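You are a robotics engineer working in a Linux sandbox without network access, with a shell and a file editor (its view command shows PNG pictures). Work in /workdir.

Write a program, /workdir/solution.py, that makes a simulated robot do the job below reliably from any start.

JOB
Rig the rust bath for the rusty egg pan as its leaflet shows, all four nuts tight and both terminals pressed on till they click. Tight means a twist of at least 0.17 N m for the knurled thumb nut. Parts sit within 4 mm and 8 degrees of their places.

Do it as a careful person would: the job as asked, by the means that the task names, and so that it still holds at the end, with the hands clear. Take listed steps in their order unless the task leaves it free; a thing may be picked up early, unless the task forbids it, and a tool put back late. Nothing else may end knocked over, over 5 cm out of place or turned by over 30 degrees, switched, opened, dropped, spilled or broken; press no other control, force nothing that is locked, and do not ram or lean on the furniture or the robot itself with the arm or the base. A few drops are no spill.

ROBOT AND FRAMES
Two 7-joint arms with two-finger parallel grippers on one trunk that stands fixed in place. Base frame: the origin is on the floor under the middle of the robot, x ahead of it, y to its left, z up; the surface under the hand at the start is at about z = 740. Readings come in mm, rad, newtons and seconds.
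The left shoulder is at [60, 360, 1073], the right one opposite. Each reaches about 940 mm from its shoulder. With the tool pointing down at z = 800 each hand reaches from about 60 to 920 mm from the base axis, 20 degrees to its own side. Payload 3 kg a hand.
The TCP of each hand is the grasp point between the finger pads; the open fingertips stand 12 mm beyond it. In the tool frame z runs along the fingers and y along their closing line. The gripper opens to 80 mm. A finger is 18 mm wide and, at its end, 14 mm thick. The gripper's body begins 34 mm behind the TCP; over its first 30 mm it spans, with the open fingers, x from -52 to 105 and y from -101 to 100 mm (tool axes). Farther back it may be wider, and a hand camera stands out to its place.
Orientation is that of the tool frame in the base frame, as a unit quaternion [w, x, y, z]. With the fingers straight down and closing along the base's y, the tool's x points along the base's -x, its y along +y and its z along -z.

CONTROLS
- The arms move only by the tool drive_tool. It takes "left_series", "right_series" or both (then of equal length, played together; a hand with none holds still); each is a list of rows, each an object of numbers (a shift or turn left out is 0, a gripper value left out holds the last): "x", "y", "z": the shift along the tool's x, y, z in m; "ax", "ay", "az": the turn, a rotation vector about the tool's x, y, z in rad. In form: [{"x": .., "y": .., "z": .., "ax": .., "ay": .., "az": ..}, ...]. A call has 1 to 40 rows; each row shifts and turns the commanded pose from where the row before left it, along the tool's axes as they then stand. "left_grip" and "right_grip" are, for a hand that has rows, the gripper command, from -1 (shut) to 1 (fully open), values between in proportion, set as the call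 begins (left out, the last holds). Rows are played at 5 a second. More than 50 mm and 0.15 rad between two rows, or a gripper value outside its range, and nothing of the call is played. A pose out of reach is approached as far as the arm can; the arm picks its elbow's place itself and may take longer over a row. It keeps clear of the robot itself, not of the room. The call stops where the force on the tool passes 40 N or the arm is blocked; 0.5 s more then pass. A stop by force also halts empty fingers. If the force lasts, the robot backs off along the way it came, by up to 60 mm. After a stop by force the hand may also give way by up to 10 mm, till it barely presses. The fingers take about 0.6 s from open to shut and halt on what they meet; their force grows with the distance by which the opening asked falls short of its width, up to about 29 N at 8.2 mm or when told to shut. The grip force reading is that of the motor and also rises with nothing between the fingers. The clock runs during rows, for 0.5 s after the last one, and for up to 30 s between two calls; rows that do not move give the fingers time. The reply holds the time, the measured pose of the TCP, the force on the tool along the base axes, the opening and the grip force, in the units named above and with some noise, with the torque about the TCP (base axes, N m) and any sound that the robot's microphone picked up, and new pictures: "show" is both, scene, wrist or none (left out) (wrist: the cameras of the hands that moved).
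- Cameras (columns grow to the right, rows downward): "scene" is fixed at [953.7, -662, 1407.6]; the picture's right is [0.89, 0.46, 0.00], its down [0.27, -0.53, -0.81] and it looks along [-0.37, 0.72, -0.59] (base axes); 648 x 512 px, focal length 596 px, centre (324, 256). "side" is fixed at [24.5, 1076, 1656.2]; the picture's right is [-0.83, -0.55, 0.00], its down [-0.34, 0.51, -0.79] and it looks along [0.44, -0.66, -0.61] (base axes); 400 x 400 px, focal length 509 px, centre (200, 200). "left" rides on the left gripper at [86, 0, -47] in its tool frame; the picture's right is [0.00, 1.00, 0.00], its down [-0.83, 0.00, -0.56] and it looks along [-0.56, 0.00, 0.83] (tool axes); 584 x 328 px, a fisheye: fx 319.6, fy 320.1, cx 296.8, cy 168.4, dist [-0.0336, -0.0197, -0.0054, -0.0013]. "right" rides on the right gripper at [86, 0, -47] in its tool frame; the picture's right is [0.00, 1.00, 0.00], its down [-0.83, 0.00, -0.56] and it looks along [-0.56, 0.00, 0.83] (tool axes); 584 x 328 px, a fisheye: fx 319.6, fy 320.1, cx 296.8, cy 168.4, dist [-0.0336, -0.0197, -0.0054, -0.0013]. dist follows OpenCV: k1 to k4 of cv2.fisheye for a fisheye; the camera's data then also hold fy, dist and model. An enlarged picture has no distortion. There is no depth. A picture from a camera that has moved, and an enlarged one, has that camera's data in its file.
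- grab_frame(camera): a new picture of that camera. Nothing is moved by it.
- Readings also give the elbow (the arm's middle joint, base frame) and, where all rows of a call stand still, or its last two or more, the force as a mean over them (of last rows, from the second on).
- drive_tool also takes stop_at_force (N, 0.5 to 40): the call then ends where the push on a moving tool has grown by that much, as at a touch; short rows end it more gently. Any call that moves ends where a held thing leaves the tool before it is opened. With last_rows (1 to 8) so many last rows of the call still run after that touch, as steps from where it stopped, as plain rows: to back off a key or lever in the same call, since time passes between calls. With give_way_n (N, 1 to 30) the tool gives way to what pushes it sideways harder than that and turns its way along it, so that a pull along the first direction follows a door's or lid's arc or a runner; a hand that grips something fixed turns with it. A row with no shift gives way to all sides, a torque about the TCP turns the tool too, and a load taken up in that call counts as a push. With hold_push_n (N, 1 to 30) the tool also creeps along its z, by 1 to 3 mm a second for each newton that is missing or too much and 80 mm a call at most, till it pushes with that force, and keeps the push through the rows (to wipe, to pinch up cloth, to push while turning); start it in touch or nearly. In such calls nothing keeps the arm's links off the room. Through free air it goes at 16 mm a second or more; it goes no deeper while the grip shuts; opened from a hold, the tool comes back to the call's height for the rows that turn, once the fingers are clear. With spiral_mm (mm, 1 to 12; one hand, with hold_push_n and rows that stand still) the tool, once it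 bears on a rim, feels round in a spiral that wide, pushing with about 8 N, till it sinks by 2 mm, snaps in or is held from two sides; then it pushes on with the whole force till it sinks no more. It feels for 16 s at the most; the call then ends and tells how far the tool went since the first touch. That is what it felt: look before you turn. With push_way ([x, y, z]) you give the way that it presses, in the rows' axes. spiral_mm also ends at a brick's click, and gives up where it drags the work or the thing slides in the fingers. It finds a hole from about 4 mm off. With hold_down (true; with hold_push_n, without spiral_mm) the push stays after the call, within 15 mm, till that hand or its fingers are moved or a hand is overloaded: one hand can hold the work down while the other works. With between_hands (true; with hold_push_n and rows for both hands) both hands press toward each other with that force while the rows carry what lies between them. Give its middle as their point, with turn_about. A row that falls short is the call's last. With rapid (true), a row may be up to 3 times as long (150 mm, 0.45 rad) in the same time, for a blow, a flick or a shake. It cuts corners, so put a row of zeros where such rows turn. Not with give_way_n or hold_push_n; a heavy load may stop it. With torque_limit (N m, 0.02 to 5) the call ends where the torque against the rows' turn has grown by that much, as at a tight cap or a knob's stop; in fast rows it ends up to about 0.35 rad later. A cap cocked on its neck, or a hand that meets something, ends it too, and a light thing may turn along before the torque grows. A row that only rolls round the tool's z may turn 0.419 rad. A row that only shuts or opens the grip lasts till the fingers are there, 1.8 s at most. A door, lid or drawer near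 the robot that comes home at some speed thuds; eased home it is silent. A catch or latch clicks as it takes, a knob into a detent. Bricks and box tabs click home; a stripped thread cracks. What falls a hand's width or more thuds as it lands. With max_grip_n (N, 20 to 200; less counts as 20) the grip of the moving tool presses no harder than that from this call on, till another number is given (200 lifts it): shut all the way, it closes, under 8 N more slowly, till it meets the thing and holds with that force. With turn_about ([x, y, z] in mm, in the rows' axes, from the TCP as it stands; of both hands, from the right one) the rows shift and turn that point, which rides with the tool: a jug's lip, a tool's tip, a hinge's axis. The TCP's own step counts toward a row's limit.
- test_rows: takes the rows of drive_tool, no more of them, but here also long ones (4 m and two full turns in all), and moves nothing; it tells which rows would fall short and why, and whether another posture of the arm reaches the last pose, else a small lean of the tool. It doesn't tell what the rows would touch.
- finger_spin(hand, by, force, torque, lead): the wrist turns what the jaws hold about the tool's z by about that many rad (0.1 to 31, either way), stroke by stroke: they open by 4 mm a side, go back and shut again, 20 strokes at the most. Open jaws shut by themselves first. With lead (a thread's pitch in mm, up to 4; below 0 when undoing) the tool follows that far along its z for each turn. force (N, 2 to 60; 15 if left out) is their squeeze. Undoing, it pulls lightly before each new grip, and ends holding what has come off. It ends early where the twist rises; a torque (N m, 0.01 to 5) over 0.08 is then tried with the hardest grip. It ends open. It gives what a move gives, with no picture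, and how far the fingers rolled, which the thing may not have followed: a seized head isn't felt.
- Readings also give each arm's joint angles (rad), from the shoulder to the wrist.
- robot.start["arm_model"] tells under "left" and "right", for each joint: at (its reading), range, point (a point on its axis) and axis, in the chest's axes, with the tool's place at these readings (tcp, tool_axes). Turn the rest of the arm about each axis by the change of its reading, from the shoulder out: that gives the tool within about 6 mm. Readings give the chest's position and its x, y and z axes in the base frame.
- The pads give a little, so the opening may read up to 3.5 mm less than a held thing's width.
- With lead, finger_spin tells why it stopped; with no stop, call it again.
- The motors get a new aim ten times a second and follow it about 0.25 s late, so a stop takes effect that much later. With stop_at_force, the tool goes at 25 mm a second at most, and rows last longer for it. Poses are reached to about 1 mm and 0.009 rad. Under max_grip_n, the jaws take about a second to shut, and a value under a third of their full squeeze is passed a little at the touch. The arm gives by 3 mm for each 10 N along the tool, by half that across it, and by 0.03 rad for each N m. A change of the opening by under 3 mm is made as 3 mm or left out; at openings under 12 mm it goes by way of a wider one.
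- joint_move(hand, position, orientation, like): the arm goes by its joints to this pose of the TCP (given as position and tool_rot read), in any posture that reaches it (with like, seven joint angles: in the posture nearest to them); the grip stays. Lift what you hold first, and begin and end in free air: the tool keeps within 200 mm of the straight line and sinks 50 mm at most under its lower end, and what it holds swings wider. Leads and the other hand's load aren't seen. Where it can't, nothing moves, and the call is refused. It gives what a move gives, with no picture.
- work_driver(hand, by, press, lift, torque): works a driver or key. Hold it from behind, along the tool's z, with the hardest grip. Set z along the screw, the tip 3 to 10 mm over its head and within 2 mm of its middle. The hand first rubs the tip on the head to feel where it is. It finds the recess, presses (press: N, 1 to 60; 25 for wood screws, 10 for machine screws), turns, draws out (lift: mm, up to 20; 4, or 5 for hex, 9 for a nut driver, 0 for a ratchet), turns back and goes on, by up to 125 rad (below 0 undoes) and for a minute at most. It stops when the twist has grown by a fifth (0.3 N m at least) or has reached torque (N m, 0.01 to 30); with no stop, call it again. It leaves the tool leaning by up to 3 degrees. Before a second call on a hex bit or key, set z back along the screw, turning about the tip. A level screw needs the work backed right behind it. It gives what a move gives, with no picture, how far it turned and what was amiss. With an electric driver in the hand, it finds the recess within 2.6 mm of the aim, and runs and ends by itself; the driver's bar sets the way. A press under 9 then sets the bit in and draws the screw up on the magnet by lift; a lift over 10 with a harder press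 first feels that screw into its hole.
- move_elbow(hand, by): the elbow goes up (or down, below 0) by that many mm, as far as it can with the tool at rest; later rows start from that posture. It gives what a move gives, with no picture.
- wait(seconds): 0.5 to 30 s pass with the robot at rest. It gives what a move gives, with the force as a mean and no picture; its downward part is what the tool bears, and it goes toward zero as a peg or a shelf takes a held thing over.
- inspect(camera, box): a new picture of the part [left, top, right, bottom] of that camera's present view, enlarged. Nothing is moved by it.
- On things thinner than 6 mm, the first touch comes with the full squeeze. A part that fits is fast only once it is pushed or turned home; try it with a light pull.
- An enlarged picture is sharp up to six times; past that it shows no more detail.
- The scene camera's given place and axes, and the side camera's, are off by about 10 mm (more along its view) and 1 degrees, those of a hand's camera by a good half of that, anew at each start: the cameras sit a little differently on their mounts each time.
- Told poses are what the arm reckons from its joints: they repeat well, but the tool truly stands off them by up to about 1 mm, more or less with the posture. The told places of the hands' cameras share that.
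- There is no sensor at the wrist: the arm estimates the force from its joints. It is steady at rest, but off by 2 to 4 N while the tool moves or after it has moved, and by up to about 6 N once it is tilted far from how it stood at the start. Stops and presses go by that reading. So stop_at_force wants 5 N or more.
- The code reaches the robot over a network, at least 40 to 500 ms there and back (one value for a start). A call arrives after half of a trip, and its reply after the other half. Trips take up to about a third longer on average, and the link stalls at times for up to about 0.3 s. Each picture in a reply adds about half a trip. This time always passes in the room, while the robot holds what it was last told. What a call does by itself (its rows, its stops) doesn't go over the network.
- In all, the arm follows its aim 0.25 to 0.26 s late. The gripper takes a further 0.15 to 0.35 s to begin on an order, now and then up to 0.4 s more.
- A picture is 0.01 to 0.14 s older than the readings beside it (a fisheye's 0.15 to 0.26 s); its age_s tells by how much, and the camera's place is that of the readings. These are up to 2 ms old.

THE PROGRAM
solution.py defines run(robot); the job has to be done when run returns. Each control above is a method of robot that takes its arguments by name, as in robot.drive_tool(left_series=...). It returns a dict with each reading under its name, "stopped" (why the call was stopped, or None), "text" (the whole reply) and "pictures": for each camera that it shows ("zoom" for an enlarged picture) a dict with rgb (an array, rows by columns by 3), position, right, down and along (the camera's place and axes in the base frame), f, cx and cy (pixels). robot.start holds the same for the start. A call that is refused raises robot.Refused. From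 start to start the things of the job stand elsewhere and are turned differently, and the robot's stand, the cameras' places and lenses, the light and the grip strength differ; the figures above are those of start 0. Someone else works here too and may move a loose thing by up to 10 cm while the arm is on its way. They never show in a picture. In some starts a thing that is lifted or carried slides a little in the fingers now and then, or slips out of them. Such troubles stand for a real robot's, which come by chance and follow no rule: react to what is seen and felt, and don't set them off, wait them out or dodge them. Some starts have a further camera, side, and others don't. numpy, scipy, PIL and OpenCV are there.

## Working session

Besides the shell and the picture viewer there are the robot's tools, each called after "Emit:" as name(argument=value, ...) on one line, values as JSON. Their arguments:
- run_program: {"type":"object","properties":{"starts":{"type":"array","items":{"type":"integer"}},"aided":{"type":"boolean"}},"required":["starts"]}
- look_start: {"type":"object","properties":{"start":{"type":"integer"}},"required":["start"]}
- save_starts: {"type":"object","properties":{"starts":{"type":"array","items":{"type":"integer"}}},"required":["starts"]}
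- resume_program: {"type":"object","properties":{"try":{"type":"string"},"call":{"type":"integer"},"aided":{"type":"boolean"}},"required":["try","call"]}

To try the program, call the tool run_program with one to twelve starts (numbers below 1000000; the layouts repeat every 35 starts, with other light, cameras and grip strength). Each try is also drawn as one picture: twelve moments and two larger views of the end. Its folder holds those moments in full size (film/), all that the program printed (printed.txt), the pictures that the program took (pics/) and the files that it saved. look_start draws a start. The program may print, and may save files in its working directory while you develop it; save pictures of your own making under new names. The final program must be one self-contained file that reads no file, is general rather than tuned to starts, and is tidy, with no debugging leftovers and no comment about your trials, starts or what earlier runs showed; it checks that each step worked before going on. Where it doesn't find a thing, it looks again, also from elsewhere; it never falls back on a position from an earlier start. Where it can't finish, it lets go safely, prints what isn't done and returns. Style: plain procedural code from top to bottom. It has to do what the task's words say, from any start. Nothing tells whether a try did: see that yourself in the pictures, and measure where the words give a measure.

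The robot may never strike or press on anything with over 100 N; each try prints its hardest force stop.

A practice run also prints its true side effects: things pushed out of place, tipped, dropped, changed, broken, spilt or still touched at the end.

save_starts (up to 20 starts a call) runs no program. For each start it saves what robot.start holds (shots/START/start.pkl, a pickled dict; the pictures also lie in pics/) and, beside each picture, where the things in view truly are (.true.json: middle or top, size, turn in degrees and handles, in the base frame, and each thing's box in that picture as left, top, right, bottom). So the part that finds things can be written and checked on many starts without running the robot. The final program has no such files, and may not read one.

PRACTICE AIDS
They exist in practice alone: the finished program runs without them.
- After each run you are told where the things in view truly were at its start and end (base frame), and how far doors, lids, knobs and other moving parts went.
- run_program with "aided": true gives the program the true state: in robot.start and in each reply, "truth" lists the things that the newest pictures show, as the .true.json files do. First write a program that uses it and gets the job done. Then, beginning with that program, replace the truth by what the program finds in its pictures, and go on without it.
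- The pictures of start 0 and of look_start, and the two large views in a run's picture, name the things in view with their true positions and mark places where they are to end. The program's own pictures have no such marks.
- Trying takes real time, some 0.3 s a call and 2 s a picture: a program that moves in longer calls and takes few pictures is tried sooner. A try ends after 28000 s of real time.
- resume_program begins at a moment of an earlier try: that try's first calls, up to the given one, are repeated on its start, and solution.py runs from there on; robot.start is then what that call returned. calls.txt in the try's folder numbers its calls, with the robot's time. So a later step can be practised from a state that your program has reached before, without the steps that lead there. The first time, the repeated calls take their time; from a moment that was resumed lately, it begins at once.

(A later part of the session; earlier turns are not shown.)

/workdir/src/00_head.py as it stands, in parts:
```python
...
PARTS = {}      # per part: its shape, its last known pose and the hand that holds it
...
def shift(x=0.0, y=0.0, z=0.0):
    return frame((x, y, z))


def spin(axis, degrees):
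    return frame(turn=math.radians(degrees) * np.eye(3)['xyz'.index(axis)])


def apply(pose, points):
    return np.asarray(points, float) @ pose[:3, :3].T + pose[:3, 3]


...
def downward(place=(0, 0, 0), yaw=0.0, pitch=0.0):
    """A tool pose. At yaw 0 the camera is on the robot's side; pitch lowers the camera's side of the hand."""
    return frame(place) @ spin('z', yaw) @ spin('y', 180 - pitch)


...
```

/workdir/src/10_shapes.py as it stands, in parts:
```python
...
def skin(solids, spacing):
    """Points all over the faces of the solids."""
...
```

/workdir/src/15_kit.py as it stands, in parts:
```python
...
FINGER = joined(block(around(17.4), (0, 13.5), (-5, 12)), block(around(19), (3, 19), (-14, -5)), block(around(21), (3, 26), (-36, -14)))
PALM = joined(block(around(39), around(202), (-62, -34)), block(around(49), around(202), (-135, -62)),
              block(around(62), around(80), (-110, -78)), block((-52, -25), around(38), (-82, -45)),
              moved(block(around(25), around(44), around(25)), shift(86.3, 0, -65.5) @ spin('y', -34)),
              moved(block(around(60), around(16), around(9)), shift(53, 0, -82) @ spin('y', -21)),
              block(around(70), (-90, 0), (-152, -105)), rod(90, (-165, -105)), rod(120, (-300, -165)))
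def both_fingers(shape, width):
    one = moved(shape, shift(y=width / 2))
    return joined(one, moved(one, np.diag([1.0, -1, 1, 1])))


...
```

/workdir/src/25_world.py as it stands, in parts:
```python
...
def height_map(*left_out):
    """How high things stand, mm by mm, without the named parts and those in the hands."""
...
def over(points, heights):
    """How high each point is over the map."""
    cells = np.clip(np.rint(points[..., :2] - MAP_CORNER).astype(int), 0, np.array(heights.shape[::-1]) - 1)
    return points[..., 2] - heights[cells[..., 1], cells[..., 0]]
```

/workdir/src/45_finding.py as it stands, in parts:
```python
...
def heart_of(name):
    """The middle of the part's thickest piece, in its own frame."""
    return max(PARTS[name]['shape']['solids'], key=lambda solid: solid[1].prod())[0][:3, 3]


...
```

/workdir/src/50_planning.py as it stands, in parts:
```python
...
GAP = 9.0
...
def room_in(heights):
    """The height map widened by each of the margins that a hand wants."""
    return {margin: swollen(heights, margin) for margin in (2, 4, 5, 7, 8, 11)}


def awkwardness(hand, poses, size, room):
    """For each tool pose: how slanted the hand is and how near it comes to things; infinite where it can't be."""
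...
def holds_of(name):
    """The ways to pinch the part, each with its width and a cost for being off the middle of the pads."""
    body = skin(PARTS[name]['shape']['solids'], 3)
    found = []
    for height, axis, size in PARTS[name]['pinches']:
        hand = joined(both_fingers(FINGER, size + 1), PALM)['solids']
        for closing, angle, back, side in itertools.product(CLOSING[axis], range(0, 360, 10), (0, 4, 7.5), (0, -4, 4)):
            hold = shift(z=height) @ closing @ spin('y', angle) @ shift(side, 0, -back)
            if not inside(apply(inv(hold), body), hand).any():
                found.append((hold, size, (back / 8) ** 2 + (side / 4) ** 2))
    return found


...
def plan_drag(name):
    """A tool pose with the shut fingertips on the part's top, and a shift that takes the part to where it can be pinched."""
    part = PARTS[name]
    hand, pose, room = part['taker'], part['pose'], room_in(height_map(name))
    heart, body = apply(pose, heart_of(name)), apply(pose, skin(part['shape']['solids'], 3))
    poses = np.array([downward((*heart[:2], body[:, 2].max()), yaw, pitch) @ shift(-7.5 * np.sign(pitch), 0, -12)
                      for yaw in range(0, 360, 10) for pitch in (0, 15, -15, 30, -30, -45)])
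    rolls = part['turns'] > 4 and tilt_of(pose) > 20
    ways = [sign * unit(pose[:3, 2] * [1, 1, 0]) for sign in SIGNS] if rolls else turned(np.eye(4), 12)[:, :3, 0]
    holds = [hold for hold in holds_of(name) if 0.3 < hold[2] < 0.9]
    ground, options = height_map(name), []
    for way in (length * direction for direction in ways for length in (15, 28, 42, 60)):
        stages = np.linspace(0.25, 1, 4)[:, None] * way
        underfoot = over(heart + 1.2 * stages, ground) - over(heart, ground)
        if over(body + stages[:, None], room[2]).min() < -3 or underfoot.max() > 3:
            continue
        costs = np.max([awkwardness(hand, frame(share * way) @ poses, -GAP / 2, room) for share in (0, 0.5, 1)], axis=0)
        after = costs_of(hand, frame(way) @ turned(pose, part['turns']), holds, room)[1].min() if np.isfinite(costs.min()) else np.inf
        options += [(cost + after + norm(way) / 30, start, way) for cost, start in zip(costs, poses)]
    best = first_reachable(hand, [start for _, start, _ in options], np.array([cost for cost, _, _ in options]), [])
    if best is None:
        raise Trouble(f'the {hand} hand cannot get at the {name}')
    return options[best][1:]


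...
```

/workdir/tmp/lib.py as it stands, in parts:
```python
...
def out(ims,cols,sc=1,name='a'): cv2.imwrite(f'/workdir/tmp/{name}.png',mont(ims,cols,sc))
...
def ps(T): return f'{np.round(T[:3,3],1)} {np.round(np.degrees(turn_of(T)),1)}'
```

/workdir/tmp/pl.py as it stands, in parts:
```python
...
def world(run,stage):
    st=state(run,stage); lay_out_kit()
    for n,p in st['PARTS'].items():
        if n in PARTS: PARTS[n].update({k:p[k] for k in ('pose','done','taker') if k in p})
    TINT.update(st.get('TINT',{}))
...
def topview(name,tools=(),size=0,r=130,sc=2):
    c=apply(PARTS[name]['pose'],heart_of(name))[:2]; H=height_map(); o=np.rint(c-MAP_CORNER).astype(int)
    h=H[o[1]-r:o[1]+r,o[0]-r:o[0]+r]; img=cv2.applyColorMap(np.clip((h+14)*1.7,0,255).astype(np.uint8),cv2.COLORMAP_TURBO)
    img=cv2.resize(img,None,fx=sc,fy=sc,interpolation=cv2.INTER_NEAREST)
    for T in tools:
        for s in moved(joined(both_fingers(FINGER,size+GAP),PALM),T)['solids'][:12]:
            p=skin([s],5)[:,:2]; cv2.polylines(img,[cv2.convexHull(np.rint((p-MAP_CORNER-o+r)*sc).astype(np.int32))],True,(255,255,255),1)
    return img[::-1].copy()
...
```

```bash
cd /workdir && cat src/20_vision.py src/40_calibrate.py
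```

```text
# ---------------------------------------------------------------- cameras

def make_view(picture, hand=None):
    """A picture with its camera. A hand's picture is put into the tank's frame by that hand's calibration."""
    told = frame(picture['position'])
    told[:3, :3] = Rotation.from_matrix(np.column_stack([picture['right'], picture['down'], picture['along']])).as_matrix()
    view = {key: picture[key] for key in ('rgb', 'f', 'cx', 'cy', 'fy', 'dist') if key in picture}
    view['smooth'] = cv2.GaussianBlur(np.sqrt(picture['rgb'].astype(np.float32) / 255 + 0.01), (0, 0), 1.0)
    view.update(told=told, pose=told, blockers=[])
    if hand:
        view.update(told_tool=told_pose(hand), tint=TINT.get(hand))
        view['pose'] = inv(BASE[hand]) @ camera_pose(view, MOUNT[hand])
        view['blockers'] = [solid for either in BASE for solid in hand_shape(either, either != hand)['solids']]
    return view


def camera_pose(view, mount):
    return view['told_tool'] @ mount @ inv(view['told_tool']) @ view['told']


def project(view, points):
    local = (np.asarray(points, float) - view['pose'][:3, 3]) @ view['pose'][:3, :3]
    if 'dist' in view:
        radius = np.hypot(local[..., 0], local[..., 1]) + 1e-9
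        angle = np.arctan2(radius, local[..., 2])
        scale = np.where(angle < 1.2, angle * np.polyval([*view['dist'][::-1], 1], angle ** 2), 1e3) / radius
    else:
        scale = 1 / np.maximum(local[..., 2], 1e-3)
    return np.stack([view['cx'] - 0.5 + view['f'] * scale * local[..., 0],
                     view['cy'] - 0.5 + view.get('fy', view['f']) * scale * local[..., 1]], -1)


def rays(view, pixels):
    flat = (np.asarray(pixels, float) + 0.5 - [view['cx'], view['cy']]) / view['f']
    return unit(np.concatenate([flat, np.ones_like(flat[..., :1])], -1) @ view['pose'][:3, :3].T)


def on_level(view, pixels, z):
    way, eye = rays(view, pixels), view['pose'][:3, 3]
    return eye + way * ((z - eye[2]) / way[..., 2])[..., None]


def in_picture(view, pixels, margin=0.0):
    size = np.array(view['rgb'].shape[1::-1])
    return ((pixels >= margin) & (pixels <= size - 1 - margin)).all(-1)


def sample(image, pixels):
    grid = np.asarray(pixels, np.float32)
    return cv2.remap(image, grid[..., 0], grid[..., 1], cv2.INTER_LINEAR, borderMode=cv2.BORDER_REPLICATE)


def blueness(view):
    colour = view['smooth']
    return 3 * (colour[..., 2] - colour[..., 0]) / colour.sum(2)


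def darkness(view):
    return -0.3 * np.log(view['smooth'].mean(2))


# ---------------------------------------------------------------- fitting shapes to pictures

def visible_edges(view, shape, pose):
    """The shape's edge points in view, in its own frame; only its outline where the view has a cue."""
    eye = apply(inv(pose), view['pose'][:3, 3])
    edges = shape['edges']
    facing = np.einsum('nk,nfk->nf', eye - edges[:, 0], edges[:, 2:]) > 0
    found = [edges[facing.sum(1) == 1 if 'cue' in view else facing.any(1)]]
    for at, half, is_round in shape['solids']:
        local = apply(inv(at), eye)
        if is_round and len(edges) and norm(local[:2]) > 1.05 * half[0]:
            for sign in SIGNS:
                angle = math.atan2(local[1], local[0]) + sign * math.acos(half[0] / norm(local[:2]))
                out = at[:3, :3] @ [math.cos(angle), math.sin(angle), 0]
                middle, length = at[:3, 3] + half[0] * out, half[2] * at[:3, 2]
                found.append(straight_edge(middle - length, middle + length, out, out))
    edges = np.concatenate(found)
    edges = edges[~hidden(edges[:, 0] + 0.1 * (edges[:, 2] + edges[:, 3]), eye, shape['solids'], -0.05)]
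    places = apply(pose, edges[:, 0])
    return edges[in_picture(view, project(view, places), 4) & ~hidden(places, view['pose'][:3, 3], view['blockers'], 0.5)]


def search_edges(view, edges, pose, reach):
    """For each edge point the sharpest change of colour within `reach` mm across it."""
    places = apply(pose, edges[:, 0])
    pixels = project(view, places)
    along = unit(project(view, apply(pose, edges[:, 0] + 0.1 * edges[:, 1])) - pixels)
    outward = project(view, apply(pose, edges[:, 0] + 0.1 * (edges[:, 2] + edges[:, 3]))) - pixels
    across = along[:, ::-1] * [1, -1]
    across[(across * outward).sum(1) < 0] *= -1
    scale = view['f'] / norm(places - view['pose'][:3, 3], axis=1)
    stride = np.maximum(1.0, scale / 6)
    span = np.maximum(reach * scale / stride, 2.0)[:, None]
    steps = np.arange(-int(span.max()) - 3, int(span.max()) + 4)
    grid = pixels[:, None] + steps[None, :, None] * (across * stride[:, None])[:, None]
    profile = sum(sample(view.get('cue', view['smooth']), grid + k * along[:, None]) for k in (-2, 0, 2)) / 3
    change = (profile[:, 2:] - profile[:, :-2]) / 2
    strength = np.maximum(-change, 0) if 'cue' in view else norm(change, axis=2)
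    before, here, after, steps = strength[:, :-2], strength[:, 1:-1], strength[:, 2:], steps[2:-2]
    score = here * (here >= after) * (here > before) * (1 - 0.6 * (steps / span) ** 2) * (np.abs(steps) <= span + 0.5)
    best = np.arange(len(edges)), score.argmax(1)
    bend = np.minimum(before[best] - 2 * here[best] + after[best], -1e-9)
    offset = (steps[best[1]] + np.clip(0.5 * (before[best] - after[best]) / bend, -0.5, 0.5)) * stride
    return pixels + offset[:, None] * across, across, scale, np.clip((score[best] - 0.004) / 0.015, 0, 1)


def fit_edges(scene, spread, reaches):
    """Adjusts the parameters of scene(x) -> [(view, shape, pose)] till the shapes' edges lie on the pictures' edges.

    `spread` tells how far each parameter is expected to be from zero, `reaches` the search width in mm, round by
    round. Gives the parameters and the share of the edges in view that was found.
    """
    spread = np.array(spread, float)
    basis = np.diag(spread)[spread > 0]
    x = np.zeros(len(basis))
    for reach in reaches:
        entries = scene(x @ basis)
        models = [visible_edges(*entry) for entry in entries]
        if sum(len(edges) for edges in models) < 12:
            return x @ basis, 0.0
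        found = [search_edges(view, edges, pose, reach) for (view, _, pose), edges in zip(entries, models) if len(edges)]
        spots, across, scale, weight = (np.concatenate(column) for column in zip(*found))

        def misses(y):
            pixels = [project(view, apply(pose, edges[:, 0])) for (view, _, pose), edges in zip(scene(y @ basis), models)]
            return ((np.concatenate(pixels) - spots) * across).sum(1) / scale

        miss = misses(x)
        slope = np.column_stack([(misses(x + 0.01 * nudge) - miss) * 100 for nudge in np.eye(len(x))])
        step = np.zeros(len(x))
        for softness in (0.6, 0.4, 0.25, 0.15, 0.15):
            noise = max(softness * reach, 0.12)
            trust = weight / (1 + ((miss + slope @ step) / noise) ** 2) ** 2 / (3 * noise) ** 2
            step = -np.linalg.solve(slope.T @ (slope * trust[:, None]) + np.eye(len(x)), slope.T @ (trust * miss) + x)
        x = x + step
    close = np.abs(miss + slope @ step) < np.maximum(0.4, 0.8 / scale)
    return x @ basis, float((np.minimum(2 * weight, 1) * close).mean())


def fit_pose(views, shape, guess, spread, reaches, pivot=None):
    """The shape's pose and the quality of the fit. `spread` holds three shifts and three turns along the pivot's axes."""
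    pivot = guess if pivot is None else pivot
    rest = inv(pivot) @ guess
    x, quality = fit_edges(lambda x: [(view, shape, pivot @ frame(x[:3], x[3:]) @ rest) for view in views], spread, reaches)
    return pivot @ frame(x[:3], x[3:]) @ rest, quality


def outline_contrast(view, shape, poses, gap):
    """For each pose of a convex shape: how much of its outline has the view's cue inside but not outside."""
    edges, turns, places = shape['edges'][::len(shape['edges']) // 90 + 1], poses[:, :3, :3], poses[:, None, :3, 3]
    points = np.einsum('pij,nj->pni', turns, edges[:, 0]) + places
    normals = np.einsum('pij,nfj->pnfi', turns, edges[:, 2:])
    outline = (np.einsum('pni,pnfi->pnf', view['pose'][:3, 3] - points, normals) > 0).sum(2) == 1
    inner, outer = (project(view, points + sign * gap * normals.sum(2)) for sign in (-1, 1))
    contrast = np.clip((sample(view['cue'], inner) - sample(view['cue'], outer)) / 0.15, -1, 1)
    seen = outline & in_picture(view, outer)
    return (contrast * seen).sum(1) / (0.8 * seen.sum(1) + 0.2 * outline.sum(1) + 1)
# ---------------------------------------------------------------- finding the tank and calibrating the hands on it

def likeliest_tank(views, poses, gap):
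    scores = sum(outline_contrast(dict(view, cue=blueness(view)), TANK_BODY, np.array(poses), gap) for view in views)
    return [poses[i] for i in np.argsort(-scores)]


def tank_candidates(pictures):
    """Places in the base frame where the pictures show something like the blue tank, the likeliest first."""
    grid = [shift(x, y, 752) for x in range(250, 800, 12) for y in range(-350, 450, 12)]
    found = []
    for pose in likeliest_tank([make_view(picture) for picture in pictures.values()], grid, 10)[:400]:
        if all(norm(pose[:3, 3] - other[:3, 3]) > 70 for other in found):
            found.append(pose)
    return found[:3]


def finger_mount(views):
    """The camera's mount as far as the open finger pads tell it."""
    offsets = np.array([shift(*xyz) for xyz in itertools.product(np.arange(-16, 16, 1.5), repeat=3)])
    scores = sum(outline_contrast(dict(view, cue=darkness(view), pose=view['told']), both_fingers(PAD, 80),
                                  view['told_tool'] @ offsets, 1.0) for view in views)
    return inv(offsets[scores.argmax()])


def nearby_tank(views, base, mount):
    grid = [base @ shift(x, y) @ spin('z', turn) for x in range(-48, 49, 6) for y in range(-48, 49, 6) for turn in range(-21, 22, 3)]
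    return likeliest_tank([dict(view, pose=camera_pose(view, mount)) for view in views], grid, 4)[0]


def fit_tank(views, base, mount, rough):
    """Fits the tank's frame and the camera's mount together to the tank and the finger pads in the views."""
    pads = both_fingers(PAD, 80)
    darks = [dict(view, cue=darkness(view), blockers=[]) for view in views]
    views = [dict(view, blockers=moved(both_fingers(FINGER, 80), view['told_tool'])['solids']) for view in views]
    views = [dict(view, cue=blueness(view)) for view in views] if rough else views

    def unpack(x):
        return base @ frame(x[:3], (0, 0, x[3])), mount @ frame(x[4:7], x[7:])

    def scene(x):
        tank, camera = unpack(x)
        return ([(dict(view, pose=camera_pose(view, camera)), TANK_RIM if rough else TANK, tank) for view in views]
                + [(dict(view, pose=camera_pose(view, camera)), pads, view['told_tool']) for view in darks] * 3)

    x, quality = fit_edges(scene, [10, 10, 3, 0.05, 3, 3, 3, 0.012, 0.012, 0.012], (10, 7, 5, 3, 2) if rough else (2, 1.5, 1, 1))
    return (*unpack(x), quality)


def board_tint(hand, views):
    points = np.array([[x, y, 0.0] for x in range(-110, 240, 8) for y in range(-250, 250, 8)])
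    colours = []
    for view in views:
        view = dict(view, pose=inv(BASE[hand]) @ camera_pose(view, MOUNT[hand]))
        pixels = project(view, points)
        seen = in_picture(view, pixels) & ~hidden(points, view['pose'][:3, 3], solids_of(PARTS), 15)
        colours.append(sample(view['smooth'], pixels[None])[0, seen])
    return 2 * np.log(np.median(np.concatenate(colours), axis=0))


def calibrate(hand):
    """Looks at the tank from four sides. Gives True where it was found; sets that hand's frame, mount and tint."""
    views = []
    for yaw, pitch in ((0, -30), (-50, 0), (40, -5), (120, -5)):
        travel(hand, viewpoint((0, 0, 103), 265, -SIDE[hand] * yaw, pitch), opening=80)
        views.append(look(hand))
        if len(views) == 1:
            BASE[hand] = nearby_tank(views, BASE[hand], np.eye(4))
    mount = finger_mount(views)
    base, mount, _ = fit_tank(views, nearby_tank(views, BASE[hand], mount), mount, True)
    base, mount, quality = fit_tank(views, base, mount, False)
    if quality > 0.55:
        BASE[hand], MOUNT[hand] = base, mount
        TINT[hand] = board_tint(hand, views)
    return quality > 0.55


def park(hand):
    travel(hand, downward((-40, SIDE[hand] * 400, 350), 0))


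def find_tank(robot):
    LINK.update(robot=robot, lens={hand: make_view(robot.start['pictures'][hand]) for hand in OTHER})
    NOW.update({key: value for key, value in robot.start.items() if key != 'pictures'})
    AIM.update({hand: told_pose(hand) for hand in OTHER})
    pictures = robot.start['pictures']
    for _ in range(2):
        for candidate in tank_candidates(pictures):
            BASE.update(left=candidate, right=candidate)
            MOUNT.update(left=np.eye(4), right=np.eye(4))
            park('right')
            found = calibrate('left')
            park('left')
            BASE['right'] = BASE['left']
            if found and calibrate('right'):
                return
        pictures = {camera: call('grab_frame', camera=camera)['pictures'][camera] for camera in pictures}
    raise Trouble('the tank was not found')
```

```bash
cd /workdir && cat src/45_finding.py dev/hooks.py dev/e8.py dev/e6.py dev/tail.py tmp/lib.py tmp/pl.py tmp/w9.py
```

```text
# ---------------------------------------------------------------- finding parts in pictures

def ramp(values, low, high):
    return np.clip((values - low) / (high - low), 0, 1)


def colour_of(view, colour):
    """How much each pixel has that colour, judged against the colour of the board."""
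    red, green, blue = np.moveaxis(2 * np.log(view['smooth']) - view['tint'], 2, 0)
    glare = ramp(view['smooth'][..., :2].min(2), 0.88, 0.93) * ramp(green - red, 0.12, 0.18)
    grey = ramp(blue - red, 0.2, 0.4)
    if colour == 'brass':
        return np.maximum(ramp(green - blue, 0.2, 0.5) * ramp(red - green, 0.5, 0.3), glare)
    if colour == 'red':
        return ramp(red - green, 0.3, 0.55) * ramp(2 * green - red - blue, -0.35, -0.6)
    if colour == 'rust':
        return ramp(red - green, 0.2, 0.35)
    return grey * (ramp(green, -0.25, -0.5) if colour == 'black' else ramp(green, -2, -0.5))


def loose_parts():
    return [name for name, part in PARTS.items() if part['small'] and not part['done'] and not part['hand']]


def open_ground(view, name):
    """Which pixels show the table or the board, but for this part and the small ones."""
    size = view['rgb'].shape[0]
    pixels = np.stack(np.meshgrid(*[np.arange(1.5, size, 4)] * 2), -1)
    points = on_level(view, pixels, -2).reshape(-1, 3)
    free = ~hidden(points, view['pose'][:3, 3], among(view, name, *loose_parts())['blockers'], 2) & (points[:, 0] > TABLE_EDGE)
    return cv2.resize(free.reshape(pixels.shape[:2]).astype(np.float32), (size, size))


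def heart_of(name):
    """The middle of the part's thickest piece, in its own frame."""
    return max(PARTS[name]['shape']['solids'], key=lambda solid: solid[1].prod())[0][:3, 3]


def fit_part(name, views, guess, spread, reaches=(4, 3, 2, 1, 1), pivot=None):
    return fit_pose([among(view, name) for view in views], PARTS[name]['shape'], guess, spread, reaches, pivot)


def cue_for(view, name):
    """Where the view may show the part: by its colour, and in doubt before other things."""
    return np.minimum(colour_of(view, PARTS[name]['colour']), 0.6 + 0.4 * open_ground(view, name))


def overlap(name, views, cues, pose):
    """How well the part's silhouette and its colour cover each other in the views."""
    outlines = [skin([solid], solid[1].max() / 4) for solid in moved(PARTS[name]['shape'], pose)['solids']]
    shares = []
    for view, cue in zip(views, cues):
        mask = np.zeros(cue.shape, np.uint8)
        for points in outlines:
            cv2.fillConvexPoly(mask, cv2.convexHull(np.rint(project(view, points)).astype(np.int32)), 1)
        halo = int(12 * view['f'] / norm(pose[:3, 3] - view['pose'][:3, 3]))
        near = cv2.dilate(mask, np.ones((halo, halo), np.uint8)) - mask
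        shares.append(cue[mask > 0].sum() / (mask.sum() + cue[near > 0].sum() + 1))
    return np.mean(shares)


def resting_poses(name, place, ground):
    """The part on each of its sides and turned every way, with its heart over the place."""
    sides = [spin('x', angle) for angle in np.linspace(0, 180, 9)] + [spin('y', 90)] * (PARTS[name]['turns'] < 4)
    groups = []
    for side in sides:
        side = side @ frame(-heart_of(name))
        lift = place[2] - over(place, ground) - apply(side, skin(PARTS[name]['shape']['solids'], 4))[:, 2].min()
        groups += np.split(np.array([shift(*place[:2], lift) @ spin('z', yaw) @ side for yaw in range(0, 360, 3)]), 6)
    return np.array(groups)


def likely_poses(name, views, cues, place):
    """Distinct poses about the place in which the part rests on something and lies within its colour, the likeliest first."""
    random = np.random.default_rng(0)
    solids = [(at, np.maximum(half - 0.7, 0.3), is_round) for at, half, is_round in PARTS[name]['shape']['solids']]
    points = random.permutation(skin(solids, 4))[:130]
    ground = height_map(name, *loose_parts())

    def best_of(groups):
        placed = placed_at(groups.reshape(-1, 4, 4), points)
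        gap = over(placed, ground)
        filled = np.mean([sample(cue, project(view, placed)).mean(1) for view, cue in zip(views, cues)], axis=0)
        scores = filled - 0.02 * np.clip(gap.min(1) - 2, 0, 10) - 0.5 * ramp(-gap, 0, 4).mean(1)
        return groups[np.arange(len(groups)), scores.reshape(len(groups), -1).argmax(1)]

    poses = best_of(resting_poses(name, place, ground))
    for size in np.geomspace(6, 0.5, 10):
        steps = np.array([frame(step[:3], (0, 0, 0.05 * step[3])) for step in random.normal(size=(20, 4)) * np.linspace(0, size, 20)[:, None]])
        pivots = np.array([frame(apply(pose, heart_of(name))) for pose in poses])
        poses = best_of(pivots[:, None] @ steps @ (inv(pivots) @ poses)[:, None])
    distinct = []
    for pose in sorted(poses, key=lambda pose: -overlap(name, views, cues, pose) - 0.05 * lies_flat(pose)):
        if all(pose[:3, 2] @ other[:3, 2] < 0.95 for other in distinct):
            distinct.append(pose)
    return distinct


def lies_flat(pose):
    return not 0.07 < abs(pose[2, 2]) < 0.99


def dot_agreement(name, views, pose):
    """A cap has a brass dot on its top and none below: above zero where the views bear this pose out."""
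    total = 0.0
    for view, (z, sign) in itertools.product(views if 'cap' in name else [], ((22, 1), (0, -1))):
        middle, eye = apply(pose, [[0, 0, z]]), view['pose'][:3, 3]
        if sign * unit(eye - middle[0]) @ pose[:3, 2] > 0.25 and not hidden(middle, eye, among(view, name)['blockers'])[0]:
            spot = apply(pose, [[x, y, z] for x in range(-2, 3) for y in range(-2, 3)])
            total += sign * (np.sort(sample(colour_of(view, 'brass'), project(view, spot)[None]))[0, -4:].mean() - 0.3)
    return total


def refined(name, views, pose):
    """The part's pose by its edges, and the quality of the fit. A part that seems to lie nearly flat does lie flat."""
    pivot = frame(apply(pose, heart_of(name)))
    pose, quality = fit_part(name, views, pose, (2, 2, 1.5, 0.08, 0.08, 0.08), (4, 3, 2, 1.5, 1, 1), pivot)
    if not lies_flat(pose):
        return pose, quality
    axis, pivot = pose[:3, 2], frame(apply(pose, heart_of(name)))
    flat = unit(axis * ([0, 0, 1] if abs(axis[2]) > 0.5 else [1, 1, 0]))
    return fit_part(name, views, pivot @ frame(turn=swing(axis, flat)) @ inv(pivot) @ pose, (1, 1, 1, 0, 0, 0.04), (1.5, 1), pivot)


def search_pose(name, views, place):
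    """The part's likeliest pose about the place, how well it covers its colour and how well its edges fit."""
    cues = [cue_for(view, name) for view in views]
    fits = [refined(name, views, seed) for seed in likely_poses(name, views, cues, place)[:8]]
    fits = [(pose, overlap(name, views, cues, pose), quality) for pose, quality in fits]
    return max(fits, key=lambda fit: fit[1] + fit[2] + 0.3 * dot_agreement(name, views, fit[0]))


def blobs(view, name):
    """The places on the open ground that have the part's colour."""
    scale = view['f'] / view['pose'][2, 3]
    cue = cv2.GaussianBlur(colour_of(view, PARTS[name]['colour']) * open_ground(view, name), (0, 0), 5 * scale)
    found = []
    while cue.max() > 0.35 and len(found) < 8:
        pixel = cv2.minMaxLoc(cue)[3]
        cv2.circle(cue, pixel, int(22 * scale), 0, -1)
        found.append(on_level(view, pixel, 8))
    return found


# ================= DEV HOOKS =================
import pickle as _pk, base64 as _b64, traceback as _tb, time as _time
np.set_printoptions(suppress=True, linewidth=200, precision=2)
_LOG = []; _N = [0]; _K = [0]
_STD = ('time_s', 'left_', 'right_', 'chest ')
_F = open('log.txt', 'w')
def P(*a):
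    print(f'[{_N[0]}]', *a, file=_F, flush=True)
def SAY(*a):
    P(*a); print(f'[{_N[0]}]', *a)
def ps(T):
    return f'{np.round(T[:3,3],1)} {np.round(np.degrees(turn_of(T)),1)}'
_call0 = call
def call(control, **a):
    _N[0] += 1
    r = _call0(control, **a)
    rec = {k: v for k, v in r.items() if k not in ('pictures', 'text', 'truth')}
    rec['text'] = r.get('text')
    rec['pictures'] = {c: {k: v for k, v in p.items() if k != 'rgb'} for c, p in (r.get('pictures') or {}).items()}
    _LOG.append((_N[0], control, {k: v for k, v in a.items() if not k.endswith('series')}, rec))
    extra = [l for l in (r.get('text') or '').split('\n') if l and not l.startswith(_STD) and 'joints allow' not in l]
    if control not in ('inspect', 'test_rows', 'grab_frame') and extra and DEV.get('verbose', 1):
        P('  >', control, ' | '.join(extra).replace("the force on the tool changed by as much as was asked; the commanded pose now lies on the row's line, as far along as the tool got", 'touch')[:400])
    return r
def overlay(views, shape, pose, guess=None, tag=''):
    ims = []
    for view in views:
        img = view['rgb'][:, :, ::-1].copy()
        for T, col in ((guess, (255, 0, 255)), (pose, (0, 255, 0))):
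            if T is None: continue
            e = visible_edges(view, shape, T)
            for u, v in project(view, apply(T, e[:, 0])):
                cv2.circle(img, (int(round(u * 8)), int(round(v * 8))), 7, col, -1, cv2.LINE_AA, 3)
        img = img[::-1, ::-1].copy()
        cv2.putText(img, f'{_N[0]} {tag}', (5, 20), 0, 0.6, (0, 255, 255), 2)
        ims.append(img)
    _K[0] += 1
    for i, img in enumerate(ims):
        cv2.imwrite(f'ov_{_N[0]:04d}_{_K[0]:03d}_{i}.jpg', img, [1, 88])
def checkpoint(name):
    state = dict(AIM=AIM, BASE=BASE, MOUNT=MOUNT, TINT=TINT, NOW={k: v for k, v in NOW.items() if k not in ('truth', 'arm_model')},
                 PARTS={n: {k: v for k, v in p.items() if k not in ('shape', 'kind')} for n, p in PARTS.items()}, N=_N[0],
                 lens={h: {k: v for k, v in l.items() if k not in ('rgb', 'smooth')} for h, l in LINK['lens'].items()})
    _pk.dump(state, open(f'state_{name}.pkl', 'wb'))
    P('=== checkpoint', name, 't', NOW.get('time_s'))
def restore(robot):
    state = _pk.loads(_b64.b64decode(DEV['state']))
    AIM.update(state['AIM']); BASE.update(state['BASE']); MOUNT.update(state['MOUNT']); NOW.update(state['NOW'])
    if 'lay_out_kit' in globals(): lay_out_kit()
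    for n, p in state['PARTS'].items():
        if n in PARTS:
            PARTS[n].update({k: p[k] for k in ('pose', 'hand', 'grip', 'size', 'done', 'taker') if k in p})
            if 'seated' in p: PARTS[n]['done'] = p['seated']
    TINT.update(state.get('TINT') or DEV['tint'])
    _N[0] = state['N']; LINK.update(robot=robot, lens=state['lens'])
    NOW.update({k: v for k, v in robot.start.items() if k != 'pictures'})
def truth_of(name):
    """nearest true thing of that kind: centre in the tank frame by the true origin"""
    return None
if 'fit_part' in globals():
    _fp0 = fit_part
    def fit_part(name, views, guess, spread, *a, **k):
        import sys as _s
        T, q = _fp0(name, views, guess, spread, *a, **k)
        who = _s._getframe(1).f_code.co_name
        piv = k.get('pivot'); piv = guess if piv is None else piv
        if who == 'refined' and _s._getframe(2).f_code.co_name != 'examine' or name == 'tank': return T, q
        if not DEV.get('quiet'):
            P(f'{who}: {name} q={q:.2f} {ps(T)} d={ps(inv(piv) @ T @ inv(guess) @ piv)}', *[ps(v['error']) for v in views if 'error' in v])
        if q < DEV.get('ovq', 0): overlay([among(v, name) for v in views], PARTS[name]['shape'], T, guess, f'{name} {q:.2f}')
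        return T, q

_sp0 = search_pose
def search_pose(name, views, place):
    T, c, q = _sp0(name, views, place)
    P(f'search: {name} cover={c:.2f} q={q:.2f} heart={np.round(apply(T, heart_of(name)), 1)} axis={np.round(T[:3, 2], 2)} from={np.round(place)}')
    if DEV.get('ovs', 1): overlay([among(v, name) for v in views], PARTS[name]['shape'], T, None, f'{name} c{c:.2f} q{q:.2f}')
    _pk.dump(dict(name=name, place=place, result=T, poses={n: (p['pose'], p['done']) for n, p in PARTS.items()},
                  views=[dict({k: x for k, x in v.items() if k != 'smooth'}, rgb=cv2.imencode('.png', v['rgb'])[1]) for v in views]), open(f'search_{_N[0]:04d}.pkl', 'wb'))
    return T, c, q
_si0 = sightings
def sightings(name, views):
    r = _si0(name, views)
    P('sightings', name, *[np.round(apply(T, heart_of(name))) for T in r])
    return r
_plan0=plan
def plan(name):
    t=_time.process_time(); w=_plan0(name); part=PARTS[name]
    if w: P('PLAN',name,part['taker'],'size',w[1],'seat' if w[3] else np.round(w[2][0][:3,3]),'pick',ps(part['pose']@w[0]),'lean',round(180-tilt_of(part['pose']@w[0])),f'{_time.process_time()-t:.1f}s')
    return w
_pd0=plan_drag
def plan_drag(name):
    s,w=_pd0(name); P('DRAG',name,ps(s),'lean',round(180-tilt_of(s)),w); return s,w
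_lg0=let_go
def let_go(name,gap):
    h=PARTS[name]['hand']; P('let go',name,ps(pose_of(name)),'lean',round(180-tilt_of(tool(h))),'w',width(h),'F',NOW[h+'_ft_force']); _lg0(name,gap)
_adv0=advance
def advance(name,f):
    P('--- advance',name,f,'t',NOW['time_s'])
    try: _adv0(name,f)
    except Trouble as e: P('TROUBLE',e); raise
def run(robot):
    restore(robot)
    if DEV['stage']=='links': measure_post(); checkpoint('post')
    for name in DEV.get('only') or loose_parts():
        try: install(name)
        except Trouble as e: SAY('GIVE UP',e); break
        checkpoint(name.replace(' ',''))
def run(robot):
    restore(robot)
    measure_post()
    checkpoint('post')
    for name in loose_parts():
        part=PARTS[name]
        try:
            locate(name,False)
            t=_time.process_time(); hold,size,targets,is_seat=plan(name)
            P('PLAN',name,part['taker'],'size',size,'seat' if is_seat else ps(targets[0]),'pick',ps(part['pose']@hold),'lean',round(180-tilt_of(part['pose']@hold)),f'{_time.process_time()-t:.1f}s')
        except Trouble as e: SAY('TROUBLE',name,e)
    checkpoint('located')


_run0 = run
def run(robot):
    t0 = _time.process_time()
    try:
        _run0(robot)
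    except Exception:
        P(_tb.format_exc()); print(_tb.format_exc()[-300:])
    finally:
        P('end; cpu', round(_time.process_time() - t0, 1), 't', NOW.get('time_s'))
        _pk.dump(_LOG, open('log.pkl', 'wb'))
# offline: load all src modules + drawing helpers
import sys,glob,os,json,pickle,time
sys.path.insert(0,'/workdir/tmp')
for _f in sorted(glob.glob('/workdir/src/*.py')): exec(compile(open(_f).read(),_f,'exec'))
from mont import mont
from off import load,zooms,pic
np.set_printoptions(suppress=True,linewidth=200,precision=2)
def draw(view,shape,pose,img=None,sc=1,col=(0,255,0)):
    img=cv2.resize(view['rgb'][:,:,::-1].copy(),None,fx=sc,fy=sc,interpolation=cv2.INTER_CUBIC) if img is None else img
    for u,v in project(view,apply(pose,visible_edges(view,shape,pose)[:,0])):
        cv2.circle(img,(int(round(((u+.5)*sc-.5)*8)),int(round(((v+.5)*sc-.5)*8))),7,col,-1,cv2.LINE_AA,3)
    return img
def out(ims,cols,sc=1,name='a'): cv2.imwrite(f'/workdir/tmp/{name}.png',mont(ims,cols,sc))
def origin(s):
    b=[t for f in glob.glob(f'/workdir/shots/{s}/pics/000_*.true.json') for t in json.load(open(f))['things'] if 'bridge' in t['name']][0]['centre']
    return np.array([b[0]-127,b[1]-275,752])
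def rundir(run): return sorted(glob.glob('/workdir/runs/'+('*' if run=='last' else run+'*')))[-1]
def shots(run):
    """call number -> (picture dict, readings)"""
    d=rundir(run); L=pickle.load(open(d+'/log.pkl','rb')); fs=sorted(glob.glob(d+'/pics/*_zoom.png'),key=lambda f:int(os.path.basename(f).split('_')[0]))
    R={};now={};k=0; fs=[f for f in fs if not os.path.basename(f).startswith('000_')]
    fs=fs[max(0,len(fs)-sum(c=='inspect' for _,c,_,_ in L)):]
    for n,c,a,r in L:
        now={**now,**r}
        if c=='inspect' and k<len(fs): R[n]=(fs[k],r['pictures']['zoom'],a['camera'],now); k+=1
    return R
def state(run,name):
    st=pickle.load(open(rundir(run)+f'/state_{name}.pkl','rb'))
    for k in ('BASE','MOUNT','AIM','NOW'): globals()[k].update(st[k])
    return st
def getview(S,n):
    f,p,h,now=S[n]; NOW.update(now)
    return make_view(dict(p,rgb=cv2.imread(f)[:,:,::-1].copy()),h)
def show(v,txt='',img=None):
    i=(v['rgb'][::-1,::-1,::-1] if img is None else img[::-1,::-1]).copy(); cv2.putText(i,str(txt),(5,20),0,0.6,(0,255,255),2); return i
def plane(view,o,a,b,ra,rb,res,step=5,lab=10):
    s=np.arange(ra[0],ra[1],res)+res/2;t=np.arange(rb[1],rb[0],-res)-res/2
    P=np.array(o,float)+s[None,:,None]*np.array(a)+t[:,None,None]*np.array(b)
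    uv=project(view,P).astype(np.float32)
    img=cv2.remap(view['rgb'][:,:,::-1].copy(),uv[...,0],uv[...,1],cv2.INTER_CUBIC)
    for k in np.arange(-1000,1000,step):
        c=int(round((k-ra[0])/res)); r=int(round((rb[1]-k)/res)); col=(0,255,255) if k%lab==0 else (255,255,255)
        if 0<=c<img.shape[1]:
            img[::5,c]=col
            if k%lab==0: cv2.putText(img,str(int(k)),(c+2,12),0,0.4,(0,255,0),1)
        if 0<=r<img.shape[0]:
            img[r,::5]=col
            if k%lab==0: cv2.putText(img,str(int(k)),(0,r-2),0,0.4,(0,255,0),1)
    return img
def tri(obs):
    A=np.zeros((3,3));b=np.zeros(3)
    for v,uv in obs:
        d=rays(v,uv);M=np.eye(3)-np.outer(d,d);A+=M;b+=M@v['pose'][:3,3]
    return np.linalg.solve(A,b)
def fitdims(views,make,dims,pose,spread,dspread,reaches=(4,3,2,1.5,1,1)):
    """alternate pose fit and least squares on dims (edge points matched by index)"""
    dims=np.array(dims,float); sp=np.r_[spread,dspread]
    for reach in reaches:
        sh=make(*dims); F=[]
        for v in views:
            e=visible_edges(v,sh,pose)
            if len(e): F.append((v,e,search_edges(v,e,pose,reach)))
        def miss(y):
            T=pose@frame(y[:3],y[3:6]); s2=make(*(dims+y[6:])); r=[]
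            for v,e,(sp_,ac,sc,w) in F:
                big=dict(v,blockers=[]); e2=visible_edges(big,s2,pose)
                d=((e[:,None,0]-e2[None,:,0])**2).sum(2)+((e[:,None,2:]-e2[None,:,2:])**2).sum((2,3))*4
                j=d.argmin(1); pts=np.where((d.min(1)<0.05)[:,None],e2[j,0],e[:,0])
                r.append(((project(v,apply(T,pts))-sp_)*ac).sum(1)/sc)
            return np.concatenate(r)
        w=np.concatenate([f[2][3] for f in F]); m=miss(sp*0)
        J=np.column_stack([(miss(np.eye(len(sp))[i]*sp[i]*.01)-m)*100 for i in range(len(sp))]); st=np.zeros(len(sp))
        for soft in (.6,.4,.25,.15,.15):
            nz=max(soft*reach,.12); t=w/(1+((m+J@st)/nz)**2)**2/(3*nz)**2
            st=-np.linalg.solve(J.T@(J*t[:,None])+np.eye(len(sp)),J.T@(t*m))
        y=st*sp; pose=pose@frame(y[:3],y[3:6]); dims=dims+y[6:]
    return pose,dims
def ps(T): return f'{np.round(T[:3,3],1)} {np.round(np.degrees(turn_of(T)),1)}'
# offline planner harness: pl.py RUN STAGE
exec(open('/workdir/tmp/lib.py').read())
def world(run,stage):
    st=state(run,stage); lay_out_kit()
    for n,p in st['PARTS'].items():
        if n in PARTS: PARTS[n].update({k:p[k] for k in ('pose','done','taker') if k in p})
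    TINT.update(st.get('TINT',{}))
def reachable(hand,*goals): return True
def route(*a): return []
def topview(name,tools=(),size=0,r=130,sc=2):
    c=apply(PARTS[name]['pose'],heart_of(name))[:2]; H=height_map(); o=np.rint(c-MAP_CORNER).astype(int)
    h=H[o[1]-r:o[1]+r,o[0]-r:o[0]+r]; img=cv2.applyColorMap(np.clip((h+14)*1.7,0,255).astype(np.uint8),cv2.COLORMAP_TURBO)
    img=cv2.resize(img,None,fx=sc,fy=sc,interpolation=cv2.INTER_NEAREST)
    for T in tools:
        for s in moved(joined(both_fingers(FINGER,size+GAP),PALM),T)['solids'][:12]:
            p=skin([s],5)[:,:2]; cv2.polylines(img,[cv2.convexHull(np.rint((p-MAP_CORNER-o+r)*sc).astype(np.int32))],True,(255,255,255),1)
    return img[::-1].copy()
if __name__=='__main__':
    world(sys.argv[1],sys.argv[2]); ims=[]
    for name in loose_parts():
        part=PARTS[name]; t=time.time()
        try:
            way=plan(name)
            if way is None:
                T,d=plan_drag(name); txt=f'{name} drag {np.round(d[:2])} lean {round(180-tilt_of(T))}'; print(txt,f'{time.time()-t:.1f}s')
                img=topview(name,[T],-GAP); cv2.putText(img,txt,(5,20),0,0.6,(255,255,255),2); ims.append(img)
                part['pose']=frame(d)@part['pose']; way=plan(name)
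            hold,size,targets,is_seat=way; T=part['pose']@hold
            txt=f"{name} {size} {'seat' if is_seat else np.round(targets[0][:3,3])} lean {round(180-tilt_of(T))}"
            img=topview(name,[T],size)
        except Trouble as e: txt=f'{name} NONE'; img=topview(name)
        print(txt,f'{time.time()-t:.1f}s'); cv2.putText(img,txt,(5,20),0,0.6,(255,255,255),2); ims.append(img)
        part['done']=True; part['pose']=part['seat']
    out(ims,4,.8)
exec(open('/workdir/tmp/pl.py').read().split("if __name__")[0])
world('016_start4','located')
name='nut 4'; pose=PARTS[name]['pose']; room=room_in(height_map(name)); heart=apply(pose,heart_of(name))
for pitch in (0,10,15,20,30):
  for yaw in (80,90,100,110):
    T=downward((*heart[:2],15),yaw,pitch)@shift(-7.5*np.sign(pitch),0,-12)
    print(pitch,yaw,[round(float(over(apply(T,skin([s],5)),room[5]).min())) for s in PALM['solids']],round(float(over(apply(T,skin(both_fingers(FINGER,4)['solids'],5)),room[2]).min())))
```

View /workdir/start0/pics/000_scene.png

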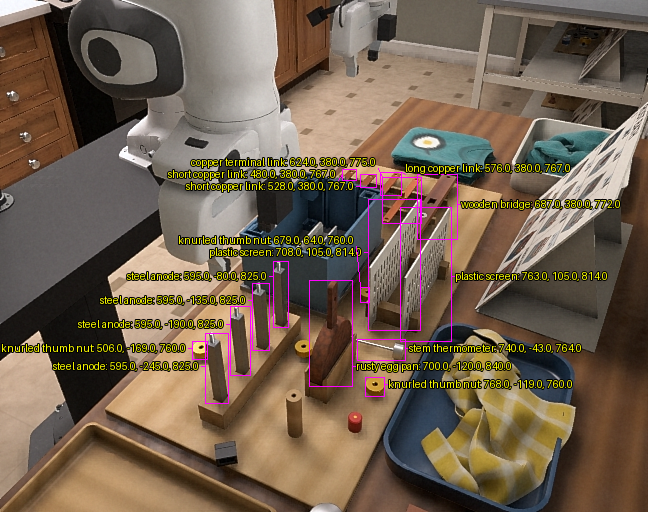

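```bash
cd /workdir && python3 - <<'E'
import re
p='src/50_planning.py'; s=open(p).read()
s=s.replace("range(0, 360, 10), (0, 4, 7.5), (0, -4, 4)):","range(0, 360, 10), (0, 4, 7.5, 10), (0, -4, 4)):")
old=s[s.index("    poses = np.array([downward((*heart[:2], body"):s.index("    rolls = part")]
new='''    touches = list(itertools.product(range(0, 360, 10), (0, 10, -10, 20, -20, 30, -30, -45), (0, 5, -5)))
    poses = np.array([shift(*heart[:2], body[:, 2].max()) @ spin('z', yaw) @ downward((off, 0, 0), 0, pitch) @ shift(-8 * np.sign(pitch), 0, -12)
                      for yaw, pitch, off in touches])
    extras = np.array([abs(off) / 4 + abs(pitch) / 20 for _, pitch, off in touches])
    costs = awkwardness(hand, poses, -GAP / 2, room) + extras
    keep = np.argsort(costs)[:min(150, np.isfinite(costs).sum())]
    poses, extras = poses[keep], extras[keep]
'''
s=s.replace(old,new)
s=s.replace("for share in (0, 0.5, 1)], axis=0)\n","for share in (0, 0.5, 1)], axis=0) + extras\n")
s=s.replace("if np.isfinite(costs.min()) else","if np.isfinite(costs).any() else")
s=s.replace("if 0.3 < hold[2] < 0.9]","if hold[2] in ((7.5 / 8) ** 2, (10 / 8) ** 2)]")
open(p,'w').write(s)
E
python3 tmp/pl.py 016_start4 located
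```

```text
thermometer 3.6 [ -63. -157.   12.] lean 10 3.9s
nut 1 25.5 seat lean 0 0.1s
nut 2 25.5 seat lean 0 0.1s
nut 3 25.5 [ 140. -335.   72.] lean 10 3.8s
nut 4 NONE 6.8s
black cap 22 [ -61. -230.    8.] lean 9 3.2s
red cap 19 [ 140. -335.   72.] lean 0 3.7s
```

```bash
cd /workdir && cat > tmp/w9.py <<'E'
exec(open('/workdir/tmp/pl.py').read().split("if __name__")[0])
world('016_start4','located')
for n in ('thermometer','nut 1','nut 2','nut 3'): PARTS[n].update(done=True,pose=PARTS[n]['seat'])
name='nut 4'; pose=PARTS[name]['pose']; room=room_in(height_map(name)); heart=apply(pose,heart_of(name))
print(ps(pose),heart)
for pitch in (10,20,25,30):
  for yaw in (80,90,100):
   for off in (0,-5):
    T=shift(*heart[:2],15)@spin('z',yaw)@downward((off,0,0),0,pitch)@shift(-8*np.sign(pitch),0,-12)
    print(pitch,yaw,off,[round(float(over(apply(T,skin([s],5)),room[5]).min())) for s in PALM['solids']],round(float(over(apply(T,skin(both_fingers(FINGER,4)['solids'],5)),room[2]).min())), awkwardness('right',T[None],-GAP/2,room))
out([topview(name)],1,1.5)
E
python3 tmp/w9.py
```

```text
[  75.9 -157.2   -1.1] [  0.   -0.  126.6] [  75.85 -157.25    9.4 ]
10 80 0 [-68, -39, 70, -86, 30, 50, 76, 81, 81] 1 [inf]
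10 80 -5 [-67, -38, 70, -40, 30, 50, 76, 83, 136] 1 [inf]
10 90 0 [8, 35, 70, -86, 30, 67, 76, 79, 81] 1 [inf]
10 90 -5 [8, 35, 70, -39, 30, 70, 76, 79, 133] 1 [inf]
10 100 0 [17, 35, 50, -41, 53, 67, 76, 77, 81] 1 [inf]
10 100 -5 [8, 35, 50, -40, 59, 70, 76, 77, 132] 1 [inf]
20 80 0 [4, 29, 62, -31, 14, 35, 66, 82, 127] 0 [inf]
20 80 -5 [4, 29, 62, 76, 14, 35, 66, 82, 127] 0 [inf]
20 90 0 [4, 29, 62, -31, 14, 62, 66, 72, 120] 0 [inf]
20 90 -5 [4, 29, 62, 67, 14, 65, 66, 72, 120] 0 [inf]
20 100 0 [4, 29, 42, -31, 8, 62, 66, 67, 115] 0 [inf]
20 100 -5 [4, 29, 42, 54, 3, 65, 66, 67, 115] 0 [inf]
25 80 0 [2, 25, 57, 67, 5, 26, 60, 75, 122] 0 [inf]
25 80 -5 [2, 25, 57, 59, 5, 26, 60, 75, 122] 0 [inf]
25 90 0 [2, 25, 57, 63, 5, 56, 60, 68, 111] 0 [inf]
25 90 -5 [2, 25, 57, 51, 5, 56, 60, 68, 111] 0 [inf]
25 100 0 [2, 25, 37, 55, -4, 56, 60, 60, 106] 0 [inf]
25 100 -5 [2, 25, 37, 51, -9, 56, 60, 60, 106] 2 [inf]
30 80 0 [-1, 21, 51, 55, -4, 18, 53, 68, 112] -1 [inf]
30 80 -5 [-1, 21, 51, 51, -4, 18, 53, 68, 112] -1 [inf]
30 90 0 [-1, 21, 51, 51, -4, 48, 53, 63, 101] -1 [inf]
30 90 -5 [-1, 21, 51, 51, -4, 48, 53, 63, 102] -1 [inf]
30 100 0 [-1, 21, 31, 51, -16, 48, 53, 53, 96] -1 [inf]
30 100 -5 [-1, 21, 31, 51, -18, 48, 53, 53, 97] 1 [inf]
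```

View /workdir/tmp/a.png

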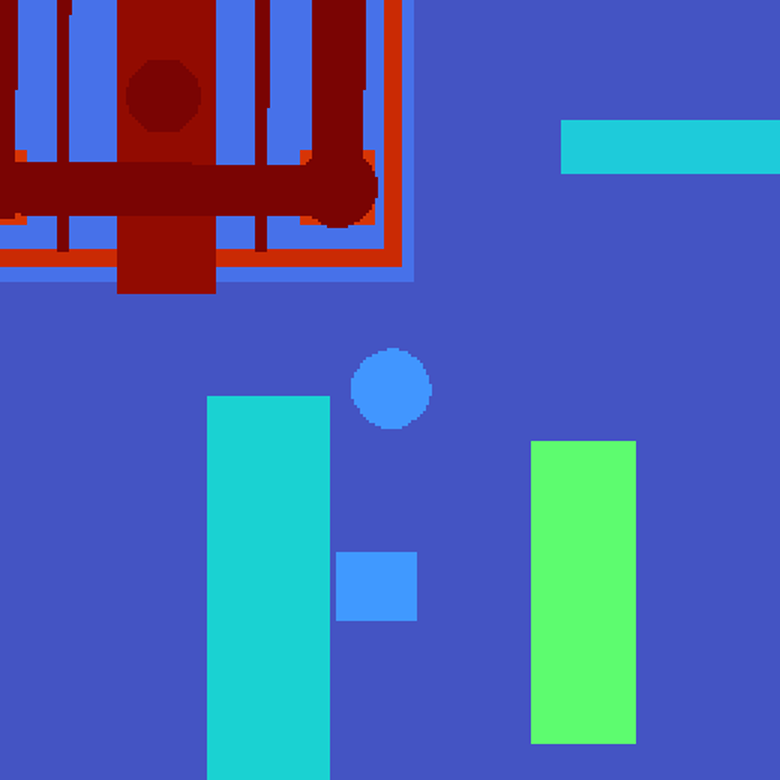

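```bash
cd /workdir && python3 - <<'E'
p='src/50_planning.py'; s=open(p).read()
s=s.replace("-30, -45), (0, 5, -5)))","-30, -45), (0, 5, -5), (0, 7, -7)))")
s=s.replace("downward((off, 0, 0), 0, pitch)","downward((x, y, 0), 0, pitch)").replace("for yaw, pitch, off in touches","for yaw, pitch, x, y in touches")
s=s.replace("[abs(off) / 4 + abs(pitch) / 20 for _, pitch, off in touches]","[abs(pitch) / 20 + abs(x) / 4 + abs(y) / 14 for _, pitch, x, y in touches]")
open(p,'w').write(s)
E
python3 tmp/pl.py 016_start4 located && ./build.py dev e8.py resume 016_start4 located "only=['thermometer','nut 1','nut 4']" ovq=0.3
```

```text
thermometer 3.6 [ -63. -157.   12.] lean 10 4.1s
nut 1 25.5 seat lean 0 0.1s
nut 2 25.5 seat lean 0 0.1s
nut 3 25.5 [ 140. -335.   72.] lean 10 4.0s
nut 4 drag [  8. -13.] lean 20 8.1s
nut 4 25.5 [ 140. -335.   72.] lean 10 11.7s
black cap 22 [ -61. -230.    8.] lean 9 3.2s
red cap 19 [ 140. -335.   72.] lean 0 3.7s
try 016_start4 call 367
```

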